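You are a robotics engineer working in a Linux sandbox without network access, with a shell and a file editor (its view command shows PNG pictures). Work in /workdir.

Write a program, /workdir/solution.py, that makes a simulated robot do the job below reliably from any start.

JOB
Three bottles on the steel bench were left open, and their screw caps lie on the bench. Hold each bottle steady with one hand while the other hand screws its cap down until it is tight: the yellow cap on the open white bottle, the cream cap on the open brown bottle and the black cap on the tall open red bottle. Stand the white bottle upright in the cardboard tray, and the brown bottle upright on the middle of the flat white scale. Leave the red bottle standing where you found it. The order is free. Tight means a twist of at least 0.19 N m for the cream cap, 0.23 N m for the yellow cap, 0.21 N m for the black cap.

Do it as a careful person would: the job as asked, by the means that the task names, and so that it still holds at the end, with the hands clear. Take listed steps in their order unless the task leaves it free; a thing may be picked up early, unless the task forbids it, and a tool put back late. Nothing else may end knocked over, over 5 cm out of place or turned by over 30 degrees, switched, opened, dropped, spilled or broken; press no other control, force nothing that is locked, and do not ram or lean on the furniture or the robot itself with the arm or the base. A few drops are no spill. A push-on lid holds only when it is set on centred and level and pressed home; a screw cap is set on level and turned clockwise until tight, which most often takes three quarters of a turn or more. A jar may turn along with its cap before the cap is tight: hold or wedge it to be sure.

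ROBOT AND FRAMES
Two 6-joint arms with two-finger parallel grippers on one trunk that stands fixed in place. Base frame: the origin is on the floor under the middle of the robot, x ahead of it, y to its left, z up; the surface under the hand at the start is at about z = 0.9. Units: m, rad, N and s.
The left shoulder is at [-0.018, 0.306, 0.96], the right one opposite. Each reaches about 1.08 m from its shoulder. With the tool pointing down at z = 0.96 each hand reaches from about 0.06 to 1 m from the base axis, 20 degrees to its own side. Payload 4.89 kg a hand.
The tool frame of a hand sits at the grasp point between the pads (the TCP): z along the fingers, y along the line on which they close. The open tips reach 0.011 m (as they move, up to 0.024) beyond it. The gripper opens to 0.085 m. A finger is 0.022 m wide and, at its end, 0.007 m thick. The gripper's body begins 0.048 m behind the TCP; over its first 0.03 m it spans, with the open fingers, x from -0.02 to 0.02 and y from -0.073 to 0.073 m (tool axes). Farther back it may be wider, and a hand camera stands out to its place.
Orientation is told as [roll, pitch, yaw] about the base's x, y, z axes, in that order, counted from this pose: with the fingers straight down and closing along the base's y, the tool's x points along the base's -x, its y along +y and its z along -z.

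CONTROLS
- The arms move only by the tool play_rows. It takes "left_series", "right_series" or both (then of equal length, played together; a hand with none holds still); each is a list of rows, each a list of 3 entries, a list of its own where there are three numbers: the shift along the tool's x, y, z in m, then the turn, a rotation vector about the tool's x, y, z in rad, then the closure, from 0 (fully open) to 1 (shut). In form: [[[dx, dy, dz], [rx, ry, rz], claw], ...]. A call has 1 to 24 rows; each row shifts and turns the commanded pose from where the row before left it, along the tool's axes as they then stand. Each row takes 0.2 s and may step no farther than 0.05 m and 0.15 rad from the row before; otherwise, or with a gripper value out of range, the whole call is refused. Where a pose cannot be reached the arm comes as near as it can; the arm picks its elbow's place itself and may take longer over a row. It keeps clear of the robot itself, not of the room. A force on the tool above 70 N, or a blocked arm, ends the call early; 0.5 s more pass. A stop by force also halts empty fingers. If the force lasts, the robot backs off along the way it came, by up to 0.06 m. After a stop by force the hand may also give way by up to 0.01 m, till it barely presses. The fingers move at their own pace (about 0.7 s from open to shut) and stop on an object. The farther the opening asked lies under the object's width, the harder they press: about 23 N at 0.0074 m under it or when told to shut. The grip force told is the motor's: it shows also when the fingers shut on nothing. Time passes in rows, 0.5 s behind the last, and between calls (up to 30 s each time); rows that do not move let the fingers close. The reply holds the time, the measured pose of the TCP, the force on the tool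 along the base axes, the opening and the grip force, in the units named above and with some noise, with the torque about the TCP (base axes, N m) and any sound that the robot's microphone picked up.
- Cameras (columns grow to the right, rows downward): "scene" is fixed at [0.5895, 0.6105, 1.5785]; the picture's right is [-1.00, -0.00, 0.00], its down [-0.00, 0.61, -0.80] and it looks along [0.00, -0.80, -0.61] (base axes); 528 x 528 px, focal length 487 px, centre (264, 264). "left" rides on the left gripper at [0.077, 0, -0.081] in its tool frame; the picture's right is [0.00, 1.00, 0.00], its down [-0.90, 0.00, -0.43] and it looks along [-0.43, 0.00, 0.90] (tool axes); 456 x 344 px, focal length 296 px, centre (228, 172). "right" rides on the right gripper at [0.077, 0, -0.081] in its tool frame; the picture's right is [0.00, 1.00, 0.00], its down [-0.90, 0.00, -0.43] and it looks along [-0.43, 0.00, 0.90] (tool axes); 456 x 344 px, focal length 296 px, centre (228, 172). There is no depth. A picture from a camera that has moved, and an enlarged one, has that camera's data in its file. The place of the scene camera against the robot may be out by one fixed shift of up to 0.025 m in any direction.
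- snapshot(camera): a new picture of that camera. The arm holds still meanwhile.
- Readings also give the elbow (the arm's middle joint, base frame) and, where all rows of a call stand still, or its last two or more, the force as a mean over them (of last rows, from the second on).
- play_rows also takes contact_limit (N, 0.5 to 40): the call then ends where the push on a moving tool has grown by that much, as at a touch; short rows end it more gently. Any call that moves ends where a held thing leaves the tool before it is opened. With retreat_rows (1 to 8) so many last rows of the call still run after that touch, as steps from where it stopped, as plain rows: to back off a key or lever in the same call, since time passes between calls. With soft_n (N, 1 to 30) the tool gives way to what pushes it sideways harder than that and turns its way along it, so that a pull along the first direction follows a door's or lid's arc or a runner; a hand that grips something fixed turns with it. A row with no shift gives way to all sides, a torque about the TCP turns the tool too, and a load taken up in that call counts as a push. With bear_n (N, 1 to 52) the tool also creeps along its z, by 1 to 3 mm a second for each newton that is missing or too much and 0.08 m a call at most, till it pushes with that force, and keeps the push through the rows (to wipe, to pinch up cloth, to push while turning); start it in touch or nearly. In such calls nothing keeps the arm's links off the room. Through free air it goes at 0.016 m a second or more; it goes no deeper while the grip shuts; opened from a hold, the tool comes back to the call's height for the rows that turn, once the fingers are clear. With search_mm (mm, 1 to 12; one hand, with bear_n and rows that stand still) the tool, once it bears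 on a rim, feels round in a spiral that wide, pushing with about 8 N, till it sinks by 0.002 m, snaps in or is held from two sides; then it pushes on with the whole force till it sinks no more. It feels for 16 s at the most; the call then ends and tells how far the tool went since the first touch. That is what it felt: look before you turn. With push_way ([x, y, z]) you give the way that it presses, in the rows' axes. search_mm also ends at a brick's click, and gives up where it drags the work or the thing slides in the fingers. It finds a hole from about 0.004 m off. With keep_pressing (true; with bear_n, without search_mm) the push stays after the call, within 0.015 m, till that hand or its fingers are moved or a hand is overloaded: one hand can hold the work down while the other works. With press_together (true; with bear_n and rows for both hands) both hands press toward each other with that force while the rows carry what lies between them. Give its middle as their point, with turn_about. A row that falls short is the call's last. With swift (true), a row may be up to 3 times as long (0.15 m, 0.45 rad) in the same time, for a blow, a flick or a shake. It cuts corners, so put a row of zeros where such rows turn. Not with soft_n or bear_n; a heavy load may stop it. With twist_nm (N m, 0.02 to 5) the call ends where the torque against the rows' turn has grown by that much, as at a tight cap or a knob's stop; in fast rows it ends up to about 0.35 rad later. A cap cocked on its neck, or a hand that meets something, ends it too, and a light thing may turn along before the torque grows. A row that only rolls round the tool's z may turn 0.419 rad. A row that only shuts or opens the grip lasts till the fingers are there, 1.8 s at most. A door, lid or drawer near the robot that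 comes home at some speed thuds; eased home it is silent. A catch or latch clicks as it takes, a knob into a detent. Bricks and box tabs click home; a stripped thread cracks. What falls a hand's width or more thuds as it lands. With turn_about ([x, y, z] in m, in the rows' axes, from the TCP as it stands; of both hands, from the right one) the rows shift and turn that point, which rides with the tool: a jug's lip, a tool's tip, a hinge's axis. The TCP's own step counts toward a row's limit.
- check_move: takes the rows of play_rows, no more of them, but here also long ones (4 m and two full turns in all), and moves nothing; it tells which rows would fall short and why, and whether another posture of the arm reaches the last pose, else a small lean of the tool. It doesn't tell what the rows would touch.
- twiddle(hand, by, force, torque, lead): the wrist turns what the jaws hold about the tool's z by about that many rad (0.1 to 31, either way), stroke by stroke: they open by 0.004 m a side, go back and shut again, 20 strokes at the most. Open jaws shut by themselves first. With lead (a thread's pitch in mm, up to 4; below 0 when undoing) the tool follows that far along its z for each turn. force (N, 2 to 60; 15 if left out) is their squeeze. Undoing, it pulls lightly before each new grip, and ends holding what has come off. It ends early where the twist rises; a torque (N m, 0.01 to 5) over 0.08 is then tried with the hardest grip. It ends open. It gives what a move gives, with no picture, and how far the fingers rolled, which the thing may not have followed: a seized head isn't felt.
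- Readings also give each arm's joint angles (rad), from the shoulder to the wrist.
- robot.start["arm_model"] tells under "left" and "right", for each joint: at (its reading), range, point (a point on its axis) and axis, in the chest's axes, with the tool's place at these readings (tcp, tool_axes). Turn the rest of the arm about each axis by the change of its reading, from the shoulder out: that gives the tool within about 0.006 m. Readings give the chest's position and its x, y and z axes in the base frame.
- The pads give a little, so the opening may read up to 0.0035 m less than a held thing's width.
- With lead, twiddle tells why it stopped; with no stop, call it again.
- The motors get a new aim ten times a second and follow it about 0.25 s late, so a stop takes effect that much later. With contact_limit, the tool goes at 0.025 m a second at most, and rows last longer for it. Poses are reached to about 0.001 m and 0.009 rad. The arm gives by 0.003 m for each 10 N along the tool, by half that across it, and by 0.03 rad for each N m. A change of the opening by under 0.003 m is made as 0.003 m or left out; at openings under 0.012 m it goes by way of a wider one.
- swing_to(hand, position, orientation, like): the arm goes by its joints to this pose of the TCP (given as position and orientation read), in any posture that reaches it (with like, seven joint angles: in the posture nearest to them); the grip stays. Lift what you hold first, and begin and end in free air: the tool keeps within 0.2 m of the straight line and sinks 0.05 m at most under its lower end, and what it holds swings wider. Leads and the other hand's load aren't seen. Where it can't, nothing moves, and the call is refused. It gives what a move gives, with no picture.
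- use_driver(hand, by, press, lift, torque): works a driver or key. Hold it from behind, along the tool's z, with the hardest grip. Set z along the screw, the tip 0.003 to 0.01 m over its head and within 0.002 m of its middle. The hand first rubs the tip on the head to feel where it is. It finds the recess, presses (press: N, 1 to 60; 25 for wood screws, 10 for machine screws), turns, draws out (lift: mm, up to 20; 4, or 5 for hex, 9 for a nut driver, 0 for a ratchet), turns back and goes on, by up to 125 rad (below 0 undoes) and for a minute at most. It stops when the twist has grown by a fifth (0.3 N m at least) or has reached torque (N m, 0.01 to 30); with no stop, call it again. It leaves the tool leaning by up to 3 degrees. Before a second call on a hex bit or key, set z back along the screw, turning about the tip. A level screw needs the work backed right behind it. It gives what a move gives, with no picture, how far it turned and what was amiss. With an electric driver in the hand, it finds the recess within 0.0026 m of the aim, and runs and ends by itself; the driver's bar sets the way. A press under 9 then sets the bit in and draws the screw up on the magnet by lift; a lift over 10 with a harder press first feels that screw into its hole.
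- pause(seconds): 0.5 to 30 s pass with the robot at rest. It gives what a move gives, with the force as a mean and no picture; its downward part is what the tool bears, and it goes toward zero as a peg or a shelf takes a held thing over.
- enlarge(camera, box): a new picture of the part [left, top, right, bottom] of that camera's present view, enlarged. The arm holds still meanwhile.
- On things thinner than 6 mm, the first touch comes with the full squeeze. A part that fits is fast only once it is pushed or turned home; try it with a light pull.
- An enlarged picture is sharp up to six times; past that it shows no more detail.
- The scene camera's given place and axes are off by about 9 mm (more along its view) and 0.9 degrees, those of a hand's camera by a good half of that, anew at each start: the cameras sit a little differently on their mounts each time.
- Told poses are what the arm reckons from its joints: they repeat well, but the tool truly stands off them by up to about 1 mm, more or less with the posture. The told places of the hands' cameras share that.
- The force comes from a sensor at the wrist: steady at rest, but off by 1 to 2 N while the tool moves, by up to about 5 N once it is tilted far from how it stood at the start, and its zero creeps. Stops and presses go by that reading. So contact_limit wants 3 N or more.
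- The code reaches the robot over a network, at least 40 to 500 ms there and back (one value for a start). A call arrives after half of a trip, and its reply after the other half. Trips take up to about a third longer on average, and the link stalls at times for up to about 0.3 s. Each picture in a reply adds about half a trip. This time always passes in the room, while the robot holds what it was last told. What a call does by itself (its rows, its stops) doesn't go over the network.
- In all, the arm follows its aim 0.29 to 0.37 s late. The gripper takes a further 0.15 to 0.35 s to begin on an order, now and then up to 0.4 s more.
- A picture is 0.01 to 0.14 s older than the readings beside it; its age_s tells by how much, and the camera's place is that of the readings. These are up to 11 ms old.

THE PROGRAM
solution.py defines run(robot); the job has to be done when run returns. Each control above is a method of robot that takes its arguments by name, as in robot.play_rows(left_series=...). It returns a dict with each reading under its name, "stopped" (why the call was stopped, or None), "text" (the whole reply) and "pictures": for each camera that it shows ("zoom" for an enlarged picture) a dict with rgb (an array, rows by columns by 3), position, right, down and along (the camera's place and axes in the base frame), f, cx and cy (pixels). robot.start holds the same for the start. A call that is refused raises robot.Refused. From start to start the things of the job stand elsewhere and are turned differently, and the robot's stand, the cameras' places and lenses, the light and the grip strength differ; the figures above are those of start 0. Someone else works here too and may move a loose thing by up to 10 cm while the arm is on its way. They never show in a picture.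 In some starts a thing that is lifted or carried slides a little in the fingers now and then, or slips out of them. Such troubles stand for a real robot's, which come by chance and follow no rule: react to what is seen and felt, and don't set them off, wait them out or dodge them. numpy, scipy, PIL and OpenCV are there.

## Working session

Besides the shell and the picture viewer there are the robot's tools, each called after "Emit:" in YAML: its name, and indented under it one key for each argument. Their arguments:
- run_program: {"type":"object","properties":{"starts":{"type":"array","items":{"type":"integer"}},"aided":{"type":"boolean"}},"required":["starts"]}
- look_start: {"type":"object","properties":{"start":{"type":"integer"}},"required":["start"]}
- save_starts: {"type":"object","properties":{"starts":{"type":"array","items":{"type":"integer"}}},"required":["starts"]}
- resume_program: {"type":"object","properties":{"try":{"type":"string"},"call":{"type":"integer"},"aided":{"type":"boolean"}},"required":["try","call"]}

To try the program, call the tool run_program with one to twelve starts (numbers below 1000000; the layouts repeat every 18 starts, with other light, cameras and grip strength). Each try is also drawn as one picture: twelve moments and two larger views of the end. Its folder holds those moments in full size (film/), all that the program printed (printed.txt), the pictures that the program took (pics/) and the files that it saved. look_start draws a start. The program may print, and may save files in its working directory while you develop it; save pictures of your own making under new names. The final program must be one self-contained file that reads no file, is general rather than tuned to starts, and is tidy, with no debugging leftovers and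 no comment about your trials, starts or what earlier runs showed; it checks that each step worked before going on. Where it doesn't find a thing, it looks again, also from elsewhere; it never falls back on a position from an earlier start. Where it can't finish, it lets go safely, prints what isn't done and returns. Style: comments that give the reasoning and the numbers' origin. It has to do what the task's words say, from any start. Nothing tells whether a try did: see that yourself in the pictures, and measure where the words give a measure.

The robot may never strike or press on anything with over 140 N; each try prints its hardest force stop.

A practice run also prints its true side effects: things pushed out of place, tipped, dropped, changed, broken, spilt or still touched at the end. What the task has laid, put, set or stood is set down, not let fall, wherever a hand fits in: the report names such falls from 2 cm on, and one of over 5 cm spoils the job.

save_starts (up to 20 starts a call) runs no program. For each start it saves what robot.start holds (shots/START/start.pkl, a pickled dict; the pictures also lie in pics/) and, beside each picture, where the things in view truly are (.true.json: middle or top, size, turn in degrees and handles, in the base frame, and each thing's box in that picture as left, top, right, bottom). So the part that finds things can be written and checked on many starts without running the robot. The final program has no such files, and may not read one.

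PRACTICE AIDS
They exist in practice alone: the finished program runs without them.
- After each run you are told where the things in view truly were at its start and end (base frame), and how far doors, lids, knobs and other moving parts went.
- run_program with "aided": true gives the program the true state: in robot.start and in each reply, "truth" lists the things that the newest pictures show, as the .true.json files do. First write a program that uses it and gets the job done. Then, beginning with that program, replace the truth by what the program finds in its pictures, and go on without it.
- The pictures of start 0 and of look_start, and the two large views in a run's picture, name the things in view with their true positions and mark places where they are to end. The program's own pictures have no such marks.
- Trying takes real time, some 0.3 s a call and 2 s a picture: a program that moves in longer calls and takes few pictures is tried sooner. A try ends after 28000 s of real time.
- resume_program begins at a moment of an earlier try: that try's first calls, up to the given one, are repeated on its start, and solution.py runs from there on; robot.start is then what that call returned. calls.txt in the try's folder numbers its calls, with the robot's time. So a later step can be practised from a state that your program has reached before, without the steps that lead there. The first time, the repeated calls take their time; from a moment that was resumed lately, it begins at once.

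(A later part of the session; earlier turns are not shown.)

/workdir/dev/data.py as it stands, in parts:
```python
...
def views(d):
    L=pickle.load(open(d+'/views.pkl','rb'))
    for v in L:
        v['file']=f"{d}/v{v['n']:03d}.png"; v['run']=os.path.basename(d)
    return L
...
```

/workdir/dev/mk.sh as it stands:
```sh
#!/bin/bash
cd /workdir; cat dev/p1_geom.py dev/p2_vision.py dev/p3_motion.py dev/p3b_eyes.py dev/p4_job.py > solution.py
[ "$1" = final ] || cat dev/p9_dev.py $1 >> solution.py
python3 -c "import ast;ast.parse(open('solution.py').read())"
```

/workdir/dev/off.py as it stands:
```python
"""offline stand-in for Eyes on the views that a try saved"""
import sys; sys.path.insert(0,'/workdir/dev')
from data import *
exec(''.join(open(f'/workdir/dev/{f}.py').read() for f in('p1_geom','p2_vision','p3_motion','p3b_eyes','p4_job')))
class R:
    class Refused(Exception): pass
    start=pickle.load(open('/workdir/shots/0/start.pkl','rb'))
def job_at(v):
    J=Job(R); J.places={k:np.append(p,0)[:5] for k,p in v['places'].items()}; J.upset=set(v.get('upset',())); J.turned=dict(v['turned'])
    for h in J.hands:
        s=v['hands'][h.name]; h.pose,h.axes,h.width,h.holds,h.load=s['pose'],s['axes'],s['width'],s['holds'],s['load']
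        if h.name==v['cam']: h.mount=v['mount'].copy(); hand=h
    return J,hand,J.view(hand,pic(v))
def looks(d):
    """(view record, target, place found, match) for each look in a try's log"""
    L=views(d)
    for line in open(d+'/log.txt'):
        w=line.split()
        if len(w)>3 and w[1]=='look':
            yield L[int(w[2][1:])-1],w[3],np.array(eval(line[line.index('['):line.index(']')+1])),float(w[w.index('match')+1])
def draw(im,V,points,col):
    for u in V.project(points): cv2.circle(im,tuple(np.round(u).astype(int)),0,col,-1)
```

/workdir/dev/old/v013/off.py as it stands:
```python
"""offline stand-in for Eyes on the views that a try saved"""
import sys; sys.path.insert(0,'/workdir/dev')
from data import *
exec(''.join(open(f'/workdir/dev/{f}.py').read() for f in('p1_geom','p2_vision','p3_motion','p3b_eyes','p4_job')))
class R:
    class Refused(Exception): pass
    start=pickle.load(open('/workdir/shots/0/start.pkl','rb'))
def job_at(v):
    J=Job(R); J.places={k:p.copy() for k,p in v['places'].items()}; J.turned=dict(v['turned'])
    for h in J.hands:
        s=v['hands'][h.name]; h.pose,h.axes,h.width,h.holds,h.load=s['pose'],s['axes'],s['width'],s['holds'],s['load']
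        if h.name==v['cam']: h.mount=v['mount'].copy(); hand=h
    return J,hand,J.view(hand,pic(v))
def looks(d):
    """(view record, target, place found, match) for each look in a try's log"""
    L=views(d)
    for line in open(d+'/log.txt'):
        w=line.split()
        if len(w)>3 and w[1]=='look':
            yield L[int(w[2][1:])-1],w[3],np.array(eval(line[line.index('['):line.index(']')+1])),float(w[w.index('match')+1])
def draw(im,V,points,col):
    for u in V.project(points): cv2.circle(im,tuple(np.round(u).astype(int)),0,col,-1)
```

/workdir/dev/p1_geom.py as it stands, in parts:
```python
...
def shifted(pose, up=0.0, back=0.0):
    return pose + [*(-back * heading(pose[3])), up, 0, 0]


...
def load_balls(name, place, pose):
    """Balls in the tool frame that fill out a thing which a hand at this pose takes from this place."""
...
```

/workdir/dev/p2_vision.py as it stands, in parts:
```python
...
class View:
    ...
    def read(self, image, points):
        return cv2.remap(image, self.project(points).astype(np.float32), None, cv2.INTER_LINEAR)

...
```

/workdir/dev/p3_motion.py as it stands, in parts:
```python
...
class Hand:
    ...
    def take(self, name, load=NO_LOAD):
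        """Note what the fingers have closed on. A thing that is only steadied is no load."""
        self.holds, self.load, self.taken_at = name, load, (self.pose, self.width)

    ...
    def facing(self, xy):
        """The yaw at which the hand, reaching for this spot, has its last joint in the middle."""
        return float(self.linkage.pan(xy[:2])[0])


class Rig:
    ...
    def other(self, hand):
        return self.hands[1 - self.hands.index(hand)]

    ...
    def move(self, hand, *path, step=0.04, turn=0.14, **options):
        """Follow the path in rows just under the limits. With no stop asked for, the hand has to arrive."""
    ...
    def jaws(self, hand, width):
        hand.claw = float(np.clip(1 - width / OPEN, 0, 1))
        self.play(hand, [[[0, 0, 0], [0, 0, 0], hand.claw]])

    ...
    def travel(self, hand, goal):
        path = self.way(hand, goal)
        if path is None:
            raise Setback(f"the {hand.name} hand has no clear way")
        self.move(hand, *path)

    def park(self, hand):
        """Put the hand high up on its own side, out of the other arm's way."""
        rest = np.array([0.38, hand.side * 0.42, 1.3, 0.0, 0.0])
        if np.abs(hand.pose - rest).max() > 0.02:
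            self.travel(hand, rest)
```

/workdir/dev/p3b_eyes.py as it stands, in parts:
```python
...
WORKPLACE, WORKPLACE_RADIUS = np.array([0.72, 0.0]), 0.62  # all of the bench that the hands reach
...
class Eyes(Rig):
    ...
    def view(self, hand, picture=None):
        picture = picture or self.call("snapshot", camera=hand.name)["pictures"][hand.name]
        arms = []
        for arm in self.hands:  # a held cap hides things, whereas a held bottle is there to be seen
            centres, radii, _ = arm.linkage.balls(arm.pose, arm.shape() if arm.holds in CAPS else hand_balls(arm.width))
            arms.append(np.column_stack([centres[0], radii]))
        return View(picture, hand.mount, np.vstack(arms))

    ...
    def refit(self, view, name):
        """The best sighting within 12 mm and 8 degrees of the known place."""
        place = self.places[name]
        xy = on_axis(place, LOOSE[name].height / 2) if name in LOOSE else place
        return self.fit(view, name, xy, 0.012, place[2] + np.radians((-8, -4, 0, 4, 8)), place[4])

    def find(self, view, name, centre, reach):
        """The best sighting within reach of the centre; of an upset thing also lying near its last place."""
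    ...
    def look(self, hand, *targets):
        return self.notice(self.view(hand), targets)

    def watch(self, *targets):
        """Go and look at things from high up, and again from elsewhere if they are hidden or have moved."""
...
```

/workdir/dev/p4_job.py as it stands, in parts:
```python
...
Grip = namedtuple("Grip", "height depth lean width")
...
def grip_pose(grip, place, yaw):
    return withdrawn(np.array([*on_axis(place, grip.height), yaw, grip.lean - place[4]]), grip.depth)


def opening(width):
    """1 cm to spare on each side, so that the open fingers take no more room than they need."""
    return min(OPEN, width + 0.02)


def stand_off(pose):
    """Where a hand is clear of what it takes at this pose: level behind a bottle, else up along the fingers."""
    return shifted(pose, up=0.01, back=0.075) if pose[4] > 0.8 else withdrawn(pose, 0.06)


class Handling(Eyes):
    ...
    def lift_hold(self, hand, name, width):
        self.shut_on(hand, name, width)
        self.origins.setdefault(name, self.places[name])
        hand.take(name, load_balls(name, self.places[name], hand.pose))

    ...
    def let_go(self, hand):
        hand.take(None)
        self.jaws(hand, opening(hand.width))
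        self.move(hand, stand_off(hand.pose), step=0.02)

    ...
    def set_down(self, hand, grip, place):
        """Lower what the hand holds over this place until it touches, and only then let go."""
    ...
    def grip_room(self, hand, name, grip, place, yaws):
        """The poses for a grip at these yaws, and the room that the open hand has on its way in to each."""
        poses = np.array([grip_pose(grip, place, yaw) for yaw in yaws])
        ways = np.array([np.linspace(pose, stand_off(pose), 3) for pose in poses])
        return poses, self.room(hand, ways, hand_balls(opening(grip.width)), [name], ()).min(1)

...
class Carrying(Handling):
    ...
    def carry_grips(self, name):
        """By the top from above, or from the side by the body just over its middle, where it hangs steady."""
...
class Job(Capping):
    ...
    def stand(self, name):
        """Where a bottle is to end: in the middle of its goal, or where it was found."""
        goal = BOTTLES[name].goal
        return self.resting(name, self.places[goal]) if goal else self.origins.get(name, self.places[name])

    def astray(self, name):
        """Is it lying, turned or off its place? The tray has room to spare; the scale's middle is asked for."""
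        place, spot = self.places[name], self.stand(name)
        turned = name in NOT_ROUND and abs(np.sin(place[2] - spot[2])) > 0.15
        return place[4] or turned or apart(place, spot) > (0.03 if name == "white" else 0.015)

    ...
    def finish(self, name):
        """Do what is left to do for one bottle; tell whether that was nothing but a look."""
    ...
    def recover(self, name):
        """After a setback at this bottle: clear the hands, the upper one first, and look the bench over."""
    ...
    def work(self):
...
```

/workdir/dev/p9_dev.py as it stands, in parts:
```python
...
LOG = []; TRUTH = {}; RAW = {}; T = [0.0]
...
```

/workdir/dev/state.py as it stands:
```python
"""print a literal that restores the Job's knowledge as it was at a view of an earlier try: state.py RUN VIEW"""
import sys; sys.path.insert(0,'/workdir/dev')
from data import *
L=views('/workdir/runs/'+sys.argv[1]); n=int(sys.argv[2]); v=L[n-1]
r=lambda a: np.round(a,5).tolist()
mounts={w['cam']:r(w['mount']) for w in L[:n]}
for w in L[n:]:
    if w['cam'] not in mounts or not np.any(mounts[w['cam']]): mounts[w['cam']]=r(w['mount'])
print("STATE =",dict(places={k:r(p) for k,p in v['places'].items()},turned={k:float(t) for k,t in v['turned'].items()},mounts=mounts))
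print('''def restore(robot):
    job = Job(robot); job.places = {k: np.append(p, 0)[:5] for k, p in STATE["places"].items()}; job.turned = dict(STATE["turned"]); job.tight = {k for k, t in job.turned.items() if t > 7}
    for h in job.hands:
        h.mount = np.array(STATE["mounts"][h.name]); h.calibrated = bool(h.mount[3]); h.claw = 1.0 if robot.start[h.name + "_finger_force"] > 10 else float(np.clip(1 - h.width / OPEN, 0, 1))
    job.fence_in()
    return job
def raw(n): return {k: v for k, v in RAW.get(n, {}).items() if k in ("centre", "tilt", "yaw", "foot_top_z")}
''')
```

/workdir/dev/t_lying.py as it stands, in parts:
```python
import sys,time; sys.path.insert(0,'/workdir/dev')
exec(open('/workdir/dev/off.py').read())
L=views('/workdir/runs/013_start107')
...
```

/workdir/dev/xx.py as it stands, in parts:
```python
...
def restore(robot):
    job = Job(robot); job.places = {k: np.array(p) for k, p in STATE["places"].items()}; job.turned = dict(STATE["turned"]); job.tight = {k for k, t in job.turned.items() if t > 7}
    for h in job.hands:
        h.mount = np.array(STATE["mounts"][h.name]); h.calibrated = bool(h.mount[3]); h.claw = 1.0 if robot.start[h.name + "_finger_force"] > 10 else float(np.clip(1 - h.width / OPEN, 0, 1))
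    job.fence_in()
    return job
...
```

View /workdir/dev/t.png

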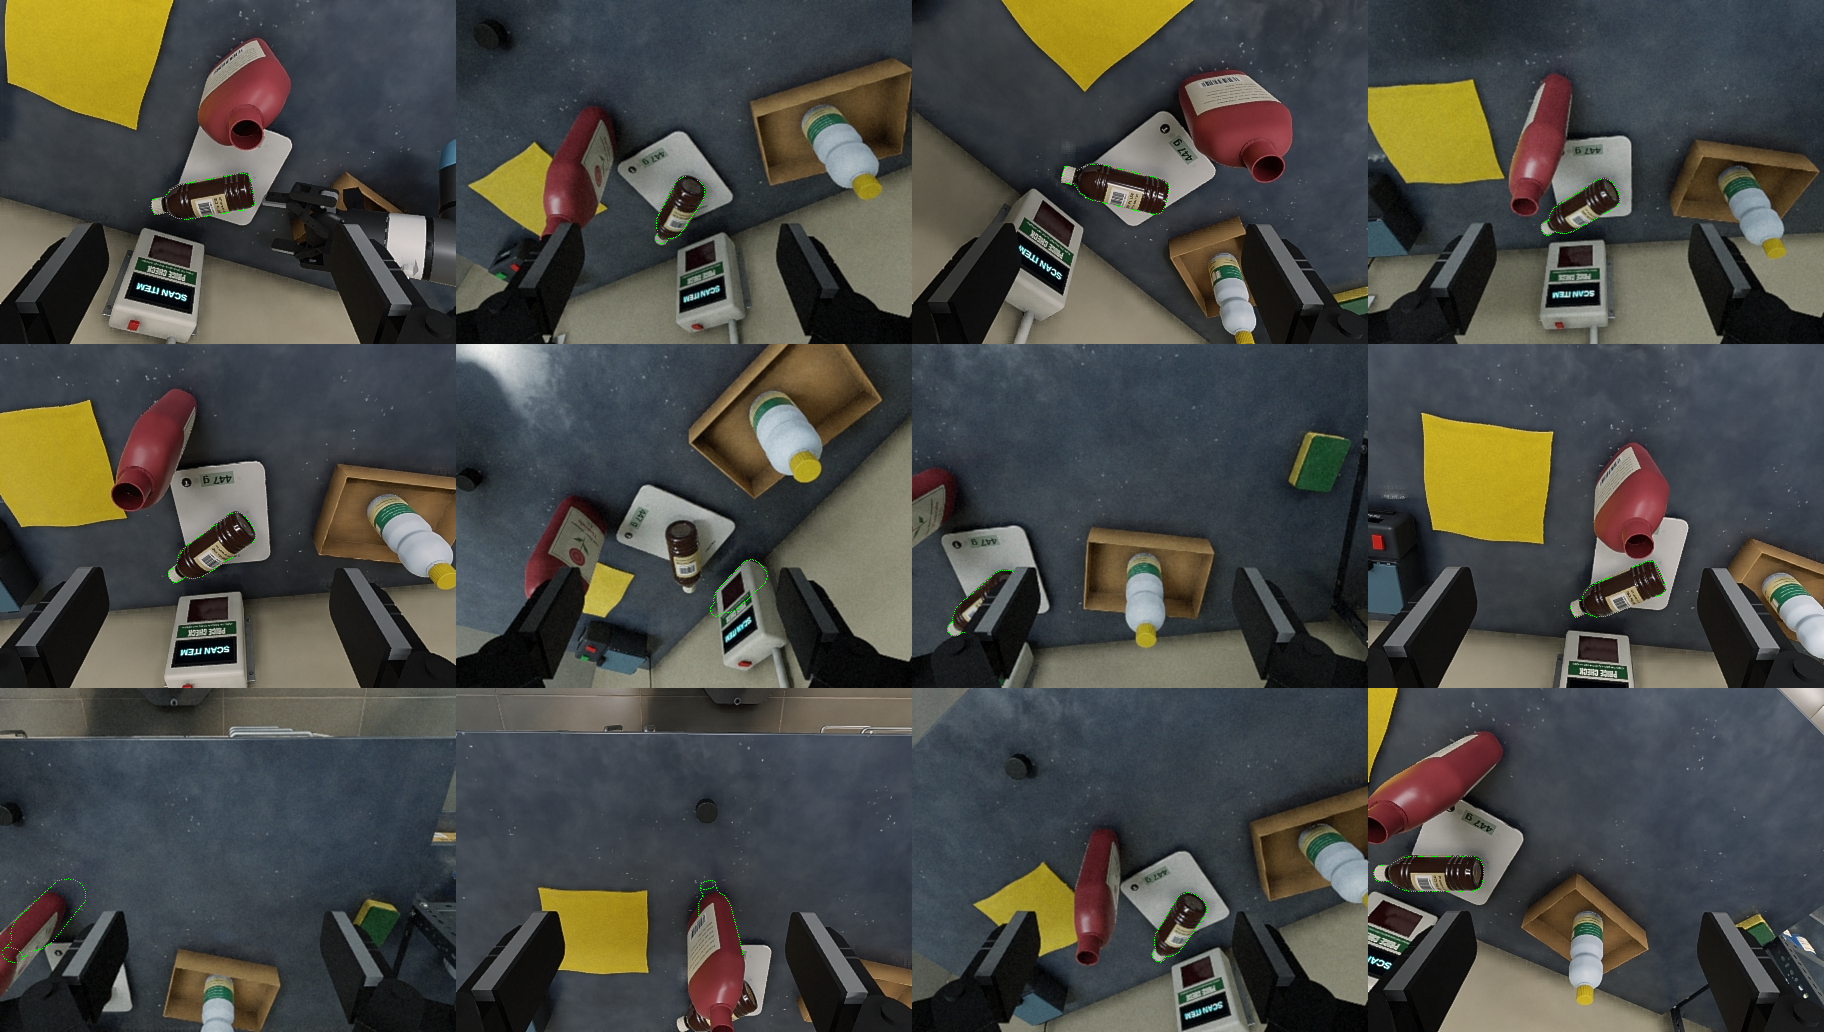

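```bash
cd /workdir; python3 dev/state.py 013_start107 19 > dev/s107.py; cat dev/s107.py | head -3; sed -n 120,132p runs/013_start107/calls.txt | cut -c1-200; cat runs/016_start107/printed.txt | head -30
cat > dev/x3.py <<'EOF'
def rest_of_job(job):
    job.first_views = lambda: None
    job.work()
def run(robot):
    job = restore(robot); hand = job.hands[0]
    def see(tag, name):
        job.view(hand); print(tag, f"v{len(LOG)}", np.round(hand.pose, 4).tolist(), hand.width, raw(name))
    grip = Grip(0.11, 0.0035, np.radians(55), 0.067); target = job.stand("brown")
    hand.take("brown", load_balls("brown", target, grip_pose(grip, target, hand.pose[3])))
    job.move(hand, shifted(grip_pose(grip, target, hand.pose[3]), up=0.03)); see("lifted", "brown")
    job.set_down(hand, grip, target); see("released", "brown")
    job.watch("scale", "brown"); print(job.places["brown"], raw("brown"), job.astray("brown"))
    # plumb check on white, body and top grips, and on the red one
    for name, index in (("white", 3), ("white", 1), ("red", 0)):
        job.watch(name); grip = job.carry_grips(name)[index]; place = job.places[name]
        h = job.hands[name == "red"]; hand = h; job.park(job.other(h))
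        yaws = h.facing(place) + np.radians(np.arange(-60, 61, 10))
        poses, room = job.grip_room(h, name, grip, place, yaws)
        pose = poses[(room.clip(max=0.04) - 0.002 * np.abs(yaws - h.facing(place))).argmax()]; print(name, grip, "room", room.max())
        job.jaws(h, opening(grip.width)); job.travel(h, stand_off(pose)); job.look(h, name); place = job.places[name]
        pose = grip_pose(grip, place, pose[3]); job.move(h, pose, step=0.015); job.lift_hold(h, name, grip.width)
        up = shifted(pose, up=0.02)
        job.move(h, up, step=0.01); see(f"{name} held", name)
        job.set_down(h, grip, place); see(f"{name} released", name)
EOF
cat dev/s107.py dev/x3.py > dev/xx.py; dev/mk.sh dev/xx.py
```

```text
STATE = {'places': {'white': [0.85696, 0.19914, -0.0, 0.004], 'brown': [0.62841, 0.05908, -0.0, 0.0], 'red': [0.65372, -0.16482, -0.54542, 0.0], 'tray': [0.8662, 0.20137, -0.23998, 0.0], 'scale': [0.86139, -0.10481, -0.00436, 0.0], 'yellow': [0.4505, 0.24056, -0.0, 0.0], 'cream': [0.45114, 0.02054, -0.0, 0.0], 'black': [0.43311, -0.177, 0.0, 0.0]}, 'turned': {'white': 7.695958595804022, 'brown': 7.6431223385392535}, 'mounts': {'left': [0.00127, 0.00158, -0.01462, -0.00779, 0.00069, 0.0], 'right': [0.003, 0.0033, 0.0027, 0.0, 0.0, 0.0]}}
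def restore(robot):
    job = Job(robot); job.places = {k: np.append(p, 0)[:5] for k, p in STATE["places"].items()}; job.turned = dict(STATE["turned"]); job.tight = {k for k, t in job.turned.items() if t > 7}
120 248.9 s play_rows
121 250.5 s play_rows
122 251.5 s check_move
123 255.4 s play_rows
124 255.5 s snapshot
125 258.4 s play_rows
126 260.6 s play_rows
127 261.8 s play_rows
128 266.0 s play_rows
129 267.2 s play_rows
130 268.6 s play_rows
131 270.3 s play_rows
132 271.1 s check_move
50 [0.05152288] [0.05152288]
70 [0.05091674] [0.04922493]
78 [0.03231278] [0.01649171]
85 [0.00278162] [-0.00970679]
brown70 v1 [0.8597, -0.1039, 1.0729, -0.9648, 1.218] 0.0673 {'centre': [0.856, -0.101, 1.041], 'yaw': 96.0, 'tilt': 19, 'foot_top_z': [0.938, 1.143]}
brown79 v2 [0.8599, -0.1035, 1.0737, -0.9715, 1.3821] 0.0673 {'centre': [0.86, -0.105, 1.041], 'yaw': 96.0, 'tilt': 10, 'foot_top_z': [0.942, 1.14]}
stopped in row 10 (left hand): the force on the tool changed by as much as was asked; the commanded pose now lies on the row's line, as far along as the tool got [ 0.8598     -0.1033      1.0463     -0.97152351  1.38607319]
released v3 [0.8172, -0.0421, 1.0562, -0.9697, 1.386] 0.085 {'centre': [0.851, -0.093, 1.01], 'yaw': 97.0, 'tilt': 0, 'foot_top_z': [0.918, 1.103]}
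room 0.06517203497472311
brown 0.112 0 v5 [0.851, -0.091, 1.0595, -0.4314, 0.957] 0.0677 {'centre': [0.852, -0.093, 1.04], 'yaw': 97.0, 'tilt': 0, 'foot_top_z': [0.947, 1.132]}
brown 0.112 8 v6 [0.8494, -0.0912, 1.0605, -0.4317, 1.098] 0.0677 {'centre': [0.853, -0.094, 1.041], 'yaw': 97.0, 'tilt': 8, 'foot_top_z': [0.943, 1.139]}
brown 0.112 -16 v7 [0.8493, -0.0913, 1.0597, -0.431, 0.682] 0.0677 {'centre': [0.845, -0.091, 1.04], 'yaw': 96.0, 'tilt': 16, 'foot_top_z': [0.939, 1.142]}
room 0.06845158720674181
brown 0.178 0 v9 [0.8438, -0.0876, 1.1467, -0.4313, 0.609] 0.0299 {'centre': [0.852, -0.094, 1.041], 'yaw': 97.0, 'tilt': 0, 'foot_top_z': [0.948, 1.133]}
brown 0.178 8 v10 [0.8438, -0.0874, 1.1471, -0.4323, 0.744] 0.0299 {'centre': [0.865, -0.099, 1.043], 'yaw': 97.0, 'tilt': 7, 'foot_top_z': [0.946, 1.141]}
Traceback (most recent call last):
  File "solution.py", line 1336, in run
    job.move(hand, up + [0, 0, 0, 0, np.radians(d)], step=0.02, turn=0.1); see(f"{name} {h} {d}", name)
    ~~~~~~~~^^^^^^^^^^^^^^^^^^^^^^^^^^^^^^^^^^^^^^^^^^^^^^^^^^^^^^^^^^^^^
  File "solution.py", line 513, in move
    raise Setback(f"the {hand.name} hand fell short ({stopped})")
<run_path>.Setback: the left hand fell short (None)
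```

Emit:
resume_program:
  try: "013_start107"
  call: 128
  aided: true

```text
start 107: the program ran to its end; ended at 357 s after 64 calls; force stops 0; side effects: none; picture: runs/017_start107/film.png
truly, at the start (base frame, m): fabric whitener bottle middle [0.592, 0.187, 0.998], turned 30.0 degrees; pine disinfectant bottle middle [0.628, 0.058, 0.992], turned 105.0 degrees; red floor cleaner bottle middle [0.653, -0.167, 1.033], turned 150.0 degrees; display tray top [0.866, 0.199, 0.904], turned 166.0 degrees; kitchen scale pan top [0.857, -0.11, 0.918], turned -90.0 degrees; yellow cap middle [0.45, 0.24, 0.911], turned -90.0 degrees; black cap middle [0.43, -0.18, 0.914], turned -90.0 degrees; cream cap middle [0.45, 0.02, 0.909], turned -90.0 degrees
truly, at the end (base frame, m): fabric whitener bottle middle [0.858, 0.195, 1.002], turned 42.0 degrees; pine disinfectant bottle middle [0.852, -0.092, 1.01], turned 97.0 degrees; red floor cleaner bottle middle [0.653, -0.164, 1.033], turned 150.0 degrees; display tray top [0.866, 0.199, 0.904], turned 166.0 degrees; kitchen scale pan top [0.857, -0.11, 0.918], turned -90.0 degrees; cream cap middle [0.852, -0.092, 1.097], turned -35.0 degrees; kitchen scale tare button middle [0.753, -0.165, 0.919], slid to -0.0 (shut 0.0, open 0.002); kitchen scale middle [0.839, -0.11, 0.909], turned -90.0 degrees; black cap middle [0.43, -0.18, 0.914], turned -90.0 degrees; price checker switch middle [1.047, -0.195, 1.12], turned to -8.0 degrees (shut 8.0, open -8.0); microfibre cloth middle [0.71, -0.407, 0.903], its own corners [[0.599, -0.293, 0.903], [0.594, -0.51, 0.904], [0.814, -0.517, 0.903], [0.819, -0.299, 0.904]], 100% lying open; yellow cap middle [0.858, 0.195, 1.094], turned -18.0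 degrees
truly, parts that move: kitchen scale tare button slides from 0 (shut) to 2 (open) mm: -0 at the start, -0 to -0 on the way, -0 at the end; price checker switch turns from 8 (shut) to -8 (open) degrees: -8 at the start, -8 to -8 on the way, -8 at the end
lifted v1 [0.8608, -0.103, 1.0576, -0.9677, 0.9621] 0.0673 {'centre': [0.853, -0.094, 1.028], 'yaw': 92.0, 'tilt': 34, 'foot_top_z': [0.926, 1.13]}
released v3 [0.818, -0.0408, 1.0568, -0.9704, 1.316] 0.085 {'centre': [0.852, -0.092, 1.01], 'yaw': 97.0, 'tilt': 0, 'foot_top_z': [0.918, 1.103]}
[ 8.54825029e-01 -8.69055324e-02 -5.55111512e-18  1.80000000e-02
  0.00000000e+00] {'centre': [0.852, -0.092, 1.01], 'yaw': 97.0, 'tilt': 0, 'foot_top_z': [0.918, 1.103]} True
white Grip(height=0.136, depth=0.0035, lean=np.float64(0.9599310885968813), width=0.067) room 0.0721104797128467
white held v7 [0.856, 0.1983, 1.0624, -0.0994, 0.958] 0.0641 {'centre': [0.858, 0.196, 1.023], 'yaw': 41.0, 'tilt': 1, 'foot_top_z': [0.924, 1.122]}
white released v9 [0.7816, 0.2066, 1.0518, -0.1014, 0.96] 0.085 {'centre': [0.858, 0.196, 1.002], 'yaw': 41.0, 'tilt': 0, 'foot_top_z': [0.904, 1.101]}
white Grip(height=np.float64(0.1934202014332567), depth=0.0185, lean=np.float64(0.3490658503988659), width=0.03) room 0.08007410550380355
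white held v12 [0.8518, 0.1974, 1.1345, -0.1057, 0.349] 0.0299 {'centre': [0.858, 0.195, 1.023], 'yaw': 42.0, 'tilt': 0, 'foot_top_z': [0.925, 1.122]}
white released v14 [0.8302, 0.1995, 1.1707, -0.1063, 0.345] 0.05 {'centre': [0.858, 0.195, 1.002], 'yaw': 42.0, 'tilt': 0, 'foot_top_z': [0.904, 1.101]}
red Grip(height=np.float64(0.259), depth=0.0185, lean=np.float64(0.0), width=0.03) room 0.0886503363474903
red held v17 [0.6541, -0.1656, 1.1969, 0.203, -0.005] 0.0292 {'centre': [0.654, -0.165, 1.052], 'yaw': 150.0, 'tilt': 0, 'foot_top_z': [0.919, 1.186]}
red released v19 [0.6537, -0.1656, 1.2374, 0.203, -0.003] 0.0493 {'centre': [0.653, -0.164, 1.033], 'yaw': 150.0, 'tilt': 0, 'foot_top_z': [0.9, 1.166]}
```

```bash
cd /workdir; cat runs/017_start107/log.txt | cut -c1-220
```

```text
 267.2 ODD TILT v2 34.0
 272.9   play 6 left {'contact_limit': 5}  8 (left hand): the force on the tool changed by as much as was asked; the c [860.5, -102.0, 1047.1, -0.97, 1.314] w 0.067 F [-2.1, -0.6, -0.6] M 0.38 
 272.9   -> haul slid 17.092
 275.9 watch #9 scale brown
 279.8   look v4 brown [0.855, -0.087, -0.0, 0.018, 0.0] shift 19.1 match 0.464 seen 1.0 err [2.8, 5.1] cpu 0.3
 279.8   look v4 scale [0.86, -0.105, -0.004, 0.0, 0.0] shift 1.9 match 0.42 seen 0.563 err [2.6, 4.9] cpu 0.4
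 279.8 watch #12 white
 285.3   look v5 white [0.857, 0.199, -0.0, 0.004, 0.0] shift 0.6 match 0.646 seen 1.0 err [-1.6, 2.7] cpu 0.4
 294.2   look v6 white [0.859, 0.198, -0.0, 0.004, 0.0] shift 1.9 match 0.557 seen 0.955 err [0.0, 1.6] cpu 0.0
 301.2   tilt v8 0.0
 304.8   play 27 left {'contact_limit': 5}  8 (left hand): the force on the tool changed by as much as was asked; the c [855.8, 198.2, 1042.2, -0.101, 0.96] w 0.064 F [-0.5, 0.7, -1.9] M -0.09 
 304.8   -> haul slid 0.192
 308.1 watch #30 white
 311.8   look v10 white [0.856, 0.198, -0.0, 0.004, 0.0] shift 2.7 match 0.646 seen 1.0 err [-1.7, 2.1] cpu 0.4
 317.3   look v11 white [0.857, 0.197, -0.0, 0.004, 0.0] shift 1.4 match 0.661 seen 1.0 err [-0.8, 1.0] cpu 0.7
 323.8   tilt v13 0.0
 327.8   play 43 left {'contact_limit': 5}  8 (left hand): the force on the tool changed by as much as was asked; the c [850.9, 197.3, 1113.8, -0.108, 0.349] w 0.03 F [-0.2, 0.1, -1.6] M 0.0 
 327.8   -> haul slid -1.005
 331.3 watch #46 red
 334.9   look v15 red [0.654, -0.165, -0.528, 0.0, 0.0] shift 0.3 match 0.637 seen 1.0 err [0.8, 2.5] cpu 0.5
 344.4   look v16 red [0.653, -0.166, -0.519, 0.0, 0.0] shift 1.4 match 0.57 seen 1.0 err [0.3, 1.2] cpu 0.5
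 350.2   tilt v18 0.0
 354.0   play 61 right {'contact_limit': 5}  8 (right hand): the force on the tool changed by as much as was asked; the  [654.1, -165.4, 1177.7, 0.203, -0.003] w 0.029 F [0.4, 0.4, -7.7] M 0.02 
 354.0   -> haul slid 0.2
```

```bash
cd /workdir; cat > dev/x4.py <<'EOF'
def loop(job, name, rounds=3):
    for _ in range(rounds):
        try:
            if job.finish(name): return True
        except Setback as s:
            print("setback", s); job.recover(name)
def run(robot):
    job = restore(robot); hand = job.hands[0]
    job.origins["brown"] = job.places["brown"]
    job.places["brown"] = job.stand("brown")
    job.let_go(hand)
    print(loop(job, "brown", 4), job.places["brown"], raw("brown"))
EOF
cat dev/s107.py dev/x4.py > dev/xx.py; dev/mk.sh dev/xx.py
```

```text
(no output)
```

Emit:
resume_program:
  try: "013_start107"
  call: 128
  aided: true

```text
start 107: the program crashed; ended at 447 s after 93 calls; force stops 0; side effects: pine tipped; picture: runs/018_start107/film.png
truly, at the start (base frame, m): fabric whitener bottle middle [0.592, 0.187, 0.998], turned 30.0 degrees; pine disinfectant bottle middle [0.628, 0.058, 0.992], turned 105.0 degrees; red floor cleaner bottle middle [0.653, -0.167, 1.033], turned 150.0 degrees; display tray top [0.866, 0.199, 0.904], turned 166.0 degrees; kitchen scale pan top [0.857, -0.11, 0.918], turned -90.0 degrees; yellow cap middle [0.45, 0.24, 0.911], turned -90.0 degrees; black cap middle [0.43, -0.18, 0.914], turned -90.0 degrees; cream cap middle [0.45, 0.02, 0.909], turned -90.0 degrees
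truly, at the end (base frame, m): fabric whitener bottle middle [0.859, 0.196, 1.002], turned 41.0 degrees; pine disinfectant bottle middle [0.592, 0.096, 0.934], turned 123.0 degrees; red floor cleaner bottle middle [0.653, -0.167, 1.033], turned 150.0 degrees; display tray top [0.866, 0.199, 0.904], turned 166.0 degrees; kitchen scale pan top [0.857, -0.11, 0.918], turned -90.0 degrees; cream cap middle [0.665, 0.143, 0.934], turned 123.0 degrees; yellow cap middle [0.859, 0.196, 1.094], turned -19.0 degrees; cardboard display tray middle [0.866, 0.199, 0.927], turned 166.0 degrees; kitchen scale tare button middle [0.753, -0.165, 0.919], slid to -0.0 (shut 0.0, open 0.002); kitchen scale middle [0.839, -0.11, 0.909], turned -90.0 degrees; black cap middle [0.43, -0.18, 0.914], turned -90.0 degrees; sponge middle [0.675, 0.53, 0.916]
truly, parts that move: kitchen scale tare button slides from 0 (shut) to 2 (open) mm: -0 at the start, -0 to -0 on the way, -0 at the end; price checker switch turns from 8 (shut) to -8 (open) degrees: -8 at the start, -8 to -8 on the way, -8 at the end
name} hand has no clear way")
<run_path>.Setback: the left hand has no clear way

During handling of the above exception, another exception occurred:

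Traceback (most recent call last):
  File "solution.py", line 1745, in run
    print(loop(job, "brown", 4), job.places["brown"], raw("brown"))
          ~~~~^^^^^^^^^^^^^^^^^
  File "solution.py", line 1739, in loop
    print("setback", s); job.recover(name)
                         ~~~~~~~~~~~^^^^^^
  File "solution.py", line 1687, in w
    r = fn(self, *a, **k)
  File "solution.py", line 1592, in recover
    self.survey()
    ~~~~~~~~~~~^^
  File "solution.py", line 1687, in w
    r = fn(self, *a, **k)
  File "solution.py", line 897, in survey
    sighting = self.find(view, name, WORKPLACE, WORKPLACE_RADIUS)
  File "solution.py", line 864, in find
    return best_of(self.fit(view, name, xy, leeway, np.radians(np.arange(-86.25, 270 if tilt else 90, 7.5)), tilt)
  File "solution.py", line 303, in best_of
    return max(sightings, key=lambda sighting: sighting.match, default=UNSEEN)
  File "solution.py", line 864, in <genexpr>
    return best_of(self.fit(view, name, xy, leeway, np.radians(np.arange(-86.25, 270 if tilt else 90, 7.5)), tilt)
                   ~~~~~~~~^^^^^^^^^^^^^^^^^^^^^^^^^^^^^^^^^^^^^^^^^^^^^^^^^^^^^^^^^^^^^^^^^^^^^^^^^^^^^^^^^^^^^^^
  File "solution.py", line 849, in fit
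    return view.fit(name, convex_parts(name, name in self.turned), place, self.solids([name]), reach, yaws)
           ~~~~~~~~^^^^^^^^^^^^^^^^^^^^^^^^^^^^^^^^^^^^^^^^^^^^^^^^^^^^^^^^^^^^^^^^^^^^^^^^^^^^^^^^^^^^^^^^
  File "solution.py", line 482, in fit
    match = self.match(self.edges, points, normals, shifts) / (len(seen) * np.sqrt(seen.mean()))
            ~~~~~~~~~~^^^^^^^^^^^^^^^^^^^^^^^^^^^^^^^^^^^^^
  File "solution.py", line 431, in match
    under = cv2.remap(edges, centre[0] + x * scale, centre[1] + y * scale, cv2.INTER_LINEAR)
cv2.error: OpenCV(4.12.0) /io/opencv/modules/imgproc/src/imgwarp.cpp:1713: error: (-215:Assertion failed) dst.cols < SHRT_MAX && dst.rows < SHRT_MAX && src.cols < SHRT_MAX && src.rows < SHRT_MAX in function 'remap'
```

```bash
cd /workdir; cat runs/018_start107/log.txt | cut -c1-330
```

```text
 268.7 ODD 1 left {}  [858.9, -103.4, 1045.2, -0.966, 1.1] w 0.085 F [-2.4, -0.4, 2.2] M 0.37 {'heard': 'thud'}
 270.3 finish #2 brown
 270.3 watch #2 scale brown
 274.1   look v1 brown [0.861, -0.105, 0.0, 0.018, 0.0] shift 0.0 match 0.0 seen 0.0 err [-0.6, 52.2] cpu 0.2
 274.1   look v1 scale [0.861, -0.105, -0.004, 0.0, 0.0] shift 0.0 match 0.364 seen 0.559 err [4.4, 5.2] cpu 0.3
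 278.4   look v2 brown [0.861, -0.105, 0.0, 0.018, 0.0] shift 0.0 match 0.0 seen 0.0 err [-0.6, 52.2] cpu 0.2
 278.4   look v2 scale [0.861, -0.105, -0.004, 0.0, 0.0] shift 0.0 match 0.631 seen 0.921 err [4.4, 5.2] cpu 0.4
 281.9   look v3 brown [0.861, -0.105, 0.0, 0.018, 0.0] shift 0.0 match 0.0 seen 0.0 err [-0.6, 52.2] cpu 0.2
 281.9   look v3 scale [0.861, -0.105, -0.004, 0.0, 0.0] shift 0.0 match 0.445 seen 0.84 err [4.4, 5.2] cpu 0.3
 286.1   look v4 brown [0.861, -0.105, 0.0, 0.018, 0.0] shift 0.0 match 0.039 seen 1.0 err [-0.6, 52.2] cpu 0.1
 286.1   look v4 scale [0.861, -0.105, -0.004, 0.0, 0.0] shift 0.0 match 0.509 seen 0.727 err [4.4, 5.2] cpu 0.2
 294.4   look v5 brown [0.861, -0.105, 0.0, 0.018, 0.0] shift 0.0 match 0.0 seen 0.0 err [-0.6, 52.2] cpu 0.2
 294.4   look v5 scale [0.861, -0.105, -0.004, 0.0, 0.0] shift 0.0 match 0.48 seen 0.897 err [4.4, 5.2] cpu 0.3
 298.8   look v6 brown [0.861, -0.105, 0.0, 0.018, 0.0] shift 0.0 match 0.0 seen 0.0 err [-0.6, 52.2] cpu 0.1
 298.8   look v6 scale [0.861, -0.105, -0.004, 0.0, 0.0] shift 0.0 match 0.642 seen 0.927 err [4.4, 5.2] cpu 0.2
 298.8 SETBACK in watch the scale and the brown bottle cannot be made out
 298.8 SETBACK in finish the scale and the brown bottle cannot be made out
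 298.8 recover #22 brown
 306.8 survey #26
 348.9   -> survey v12 {'white': ([0.856, 0.199, 0.0, 0.004, 0.0], [-3.0, 2.9]), 'brown': ([0.829, -0.082, -1.025, 0.034, 1.571], [-33.1, 75.2]), 'red': ([0.655, -0.165, -0.519, 0.0, 0.0], [1.9, 1.5]), 'tray': ([0.864, 0.2, -0.257, 0.0, 0.0], [-2.2, 1.2]), 'scale': ([0.812, -0.113, 1.575, 0.0, 0.0], [-45.4, -2.6]), 'yellow': ([0
 348.9 finish #46 brown
 348.9 watch #46 scale brown
 362.4   look v13 brown [0.819, -0.074, -1.025, 0.052, 1.571] shift 12.3 match 0.535 seen 1.0 err [-42.7, 82.9] cpu 0.6
 362.4   look v13 scale [0.812, -0.113, 1.575, 0.0, 0.0] shift 0.0 match 0.248 seen 0.604 err [-45.4, -2.6] cpu 0.7
 367.5   look v14 brown [0.827, -0.084, -1.025, 0.034, 1.571] shift 11.9 match 0.0 seen 0.0 err [-35.5, 73.5] cpu 1.9
 367.5   look v14 scale [0.813, -0.112, 1.584, 0.0, 0.0] shift 0.9 match 0.435 seen 0.801 err [-44.5, -2.2] cpu 2.0
 367.5 carry #52 brown
 367.5 plan_turn #52 brown
 367.5   -> plan_turn right [0.09, 0.008, 1.571, 0.067] [0.873, -0.16, 0.942, -1.025, 0.0] [0.6, 0.087] 1.571
 378.4   look v15 brown [0.813, -0.08, -1.008, 0.052, 1.571] shift 13.7 match 0.374 seen 0.743 err [-48.8, 76.6] cpu 7.3
 378.4 plan_turn #58 brown
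 378.4   -> plan_turn right [0.09, 0.008, 1.571, 0.067] [0.861, -0.156, 0.96, -1.008, 0.0] [0.6, 0.087] 1.571
 387.2   look v16 brown [0.814, -0.08, -1.008, 0.052, 1.571] shift 0.5 match 0.422 seen 0.83 err [-48.3, 76.8] cpu 0.3
 392.8   play 65 right {'contact_limit': 8}  [861.5, -156.7, 959.8, -1.009, 0.002] w 0.085 F [0.3, 0.8, 0.6] M -0.01 
 404.4   play 70 right {'contact_limit': 5}  9 (right hand): the force on the tool changed by as much as was asked; the  [596.8, 85.9, 945.0, 0.572, -0.0] w 0.068 F [1.2, 0.1, -4.0] M -0.02 
 404.4   -> haul slid 3.0
 405.8 TRUTH MOVED brown [0.598, 0.086, -1.065, -0.007, 0.0] [0.593, 0.094, 2.147, -0.001, 0.0] 90
 407.5 plan_turn #72 brown
 407.5   -> plan_turn left [0.09, 0.008, 1.082, 0.067] [0.601, 0.088, 0.941, 0.572, -0.489] [0.628, 0.059] 0.0
 419.1   look v17 brown [0.513, 0.047, 0.572, 0.034, 1.571] shift 13.3 match 0.538 seen 1.0 err [-77.7, -49.0] cpu 0.3
 419.1 plan_turn #78 brown
 419.1   -> plan_turn left [0.09, 0.008, 1.082, 0.067] [0.592, 0.098, 0.941, 0.572, -0.489] [0.628, 0.059] 0.0
 422.8   look v18 brown [0.514, 0.047, 0.572, 0.034, 1.571] shift 0.4 match 0.504 seen 1.0 err [-77.3, -49.2] cpu 0.3
 427.1   play 84 left {'contact_limit': 8}  [592.7, 97.6, 941.8, 0.573, -0.489] w 0.085 F [-0.5, -1.4, 1.1] M -0.07 
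 431.2 SETBACK in carry the left hand has no clear way
 431.2 SETBACK in finish the left hand has no clear way
 431.2 recover #86 brown
 438.0   play 87 left {'contact_limit': 5}  24 (left hand): the force on the tool changed by as much as was asked; the  [593.7, 97.4, 941.6, 0.573, -0.492] w 0.068 F [-0.5, -1.4, -1.3] M -0.1 
 438.0   -> haul slid -0.4
 441.1 survey #89
```

```bash
cd /workdir; cat > dev/t_scale.py <<'EOF'
import sys,time; sys.path.insert(0,'/workdir/dev')
exec(open('/workdir/dev/off.py').read())
L=views('/workdir/runs/018_start107')
ims=[]
for n in range(7,19):
    v=L[n-1]; J,hand,V=job_at(v); J.places['scale']=L[0]['places']['scale'].copy()
    im=cv2.imread(v['file'])
    s=J.find(V,'scale',WORKPLACE,WORKPLACE_RADIUS); r=J.refit(V,'scale')
    print(n,v['tag'],v['cam'],np.round(s.place,3),round(float(s.match),2),round(float(s.seen),2),'refit',round(float(r.match),2),round(float(r.seen),2), np.round(J.places['brown'],3))
    if s.match: draw(im,V,s.points,(0,255,0))
    if r.match: draw(im,V,r.points,(0,0,255))
    ims.append(im)
cv2.imwrite('/workdir/dev/t.png',np.vstack([np.hstack(ims[i:i+4]) for i in (0,4,8)]))
EOF
python3 dev/t_scale.py; python3 - <<'EOF'
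import json,glob
for s in range(18):
    for f in sorted(glob.glob(f'/workdir/shots/{s}/pics/*scene*.true.json')):
        d=json.load(open(f)); d=d if isinstance(d,list) else d.get('things',d)
        print(s,[(t['name'][:7],t['yaw']) for t in d if t['name'] in('kitchen scale pan','display tray')],end=' | ')
EOF
```

```text
7 survey left [ 0.812 -0.112  1.584  0.     0.   ] 0.38 0.79 refit 0.56 0.77 [ 0.861 -0.105  0.     0.018  0.   ]
8 survey right [ 1.169 -0.361 -1.584  0.     0.   ] 0.42 0.83 refit 0.36 0.57 [ 0.861 -0.105  0.     0.018  0.   ]
9 survey left [ 0.736 -0.122  0.711  0.     0.   ] 0.26 0.42 refit 0.42 0.46 [ 0.82  -0.074 -1.008  0.052  1.571]
10 survey right [ 0.867 -0.049 -0.161  0.     0.   ] 0.16 0.34 refit 0.37 0.43 [ 0.82  -0.074 -1.008  0.052  1.571]
11 survey left [ 0.811 -0.113  1.575  0.     0.   ] 0.48 0.71 refit 0.64 0.88 [ 0.82  -0.074 -1.008  0.052  1.571]
12 survey right [ 1.186  0.176 -1.444  0.     0.   ] 0.23 1.0 refit 0.5 0.66 [ 0.82  -0.074 -1.008  0.052  1.571]
13 watch right [1.225 0.069 0.161 0.    0.   ] 0.29 0.77 refit 0.45 0.61 [ 0.829 -0.082 -1.025  0.034  1.571]
14 watch left [ 1.117 -0.225 -1.575  0.     0.   ] 0.33 1.0 refit 0.66 0.91 [ 0.819 -0.074 -1.025  0.052  1.571]
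15 stand_up right [0. 0. 0. 0. 0.] 0.0 0.0 refit 0.4 0.4 [ 0.827 -0.084 -1.025  0.034  1.571]
16 stand_up right [0. 0. 0. 0. 0.] 0.0 0.0 refit 0.42 0.44 [ 0.813 -0.08  -1.008  0.052  1.571]
17 stand_up left [0. 0. 0. 0. 0.] 0.0 0.0 refit 0.0 0.0 [0.522 0.037 0.572 0.034 1.571]
18 stand_up left [0. 0. 0. 0. 0.] 0.0 0.0 refit 0.0 0.0 [0.513 0.047 0.572 0.034 1.571]
0 [('display', 139.0), ('kitchen', -90.0)] | 1 [('display', -116.0), ('kitchen', -90.0)] | 2 [('display', 75.0), ('kitchen', -90.0)] | 3 [('display', 132.0), ('kitchen', -90.0)] | 4 [('display', -154.0), ('kitchen', -90.0)] | 5 [('display', 147.0), ('kitchen', -90.0)] | 6 [('display', -2.0), ('kitchen', -90.0)] | 7 [('display', 59.0), ('kitchen', -90.0)] | 8 [('display', -140.0), ('kitchen', -90.0)] | 9 [('display', -109.0), ('kitchen', -90.0)] | 10 [('display', -43.0), ('kitchen', -90.0)] | 11 [('display', 0.0), ('kitchen', -90.0)] | 12 [('display', 163.0), ('kitchen', -90.0)] | 13 [('display', 42.0), ('kitchen', -90.0)] | 14 [('display', 120.0), ('kitchen', -90.0)] | 15 [('display', -53.0), ('kitchen', -90.0)] | 16 [('display', -43.0), ('kitchen', -90.0)] | 17 [('display', 166.0), ('kitchen', -90.0)] | 
```

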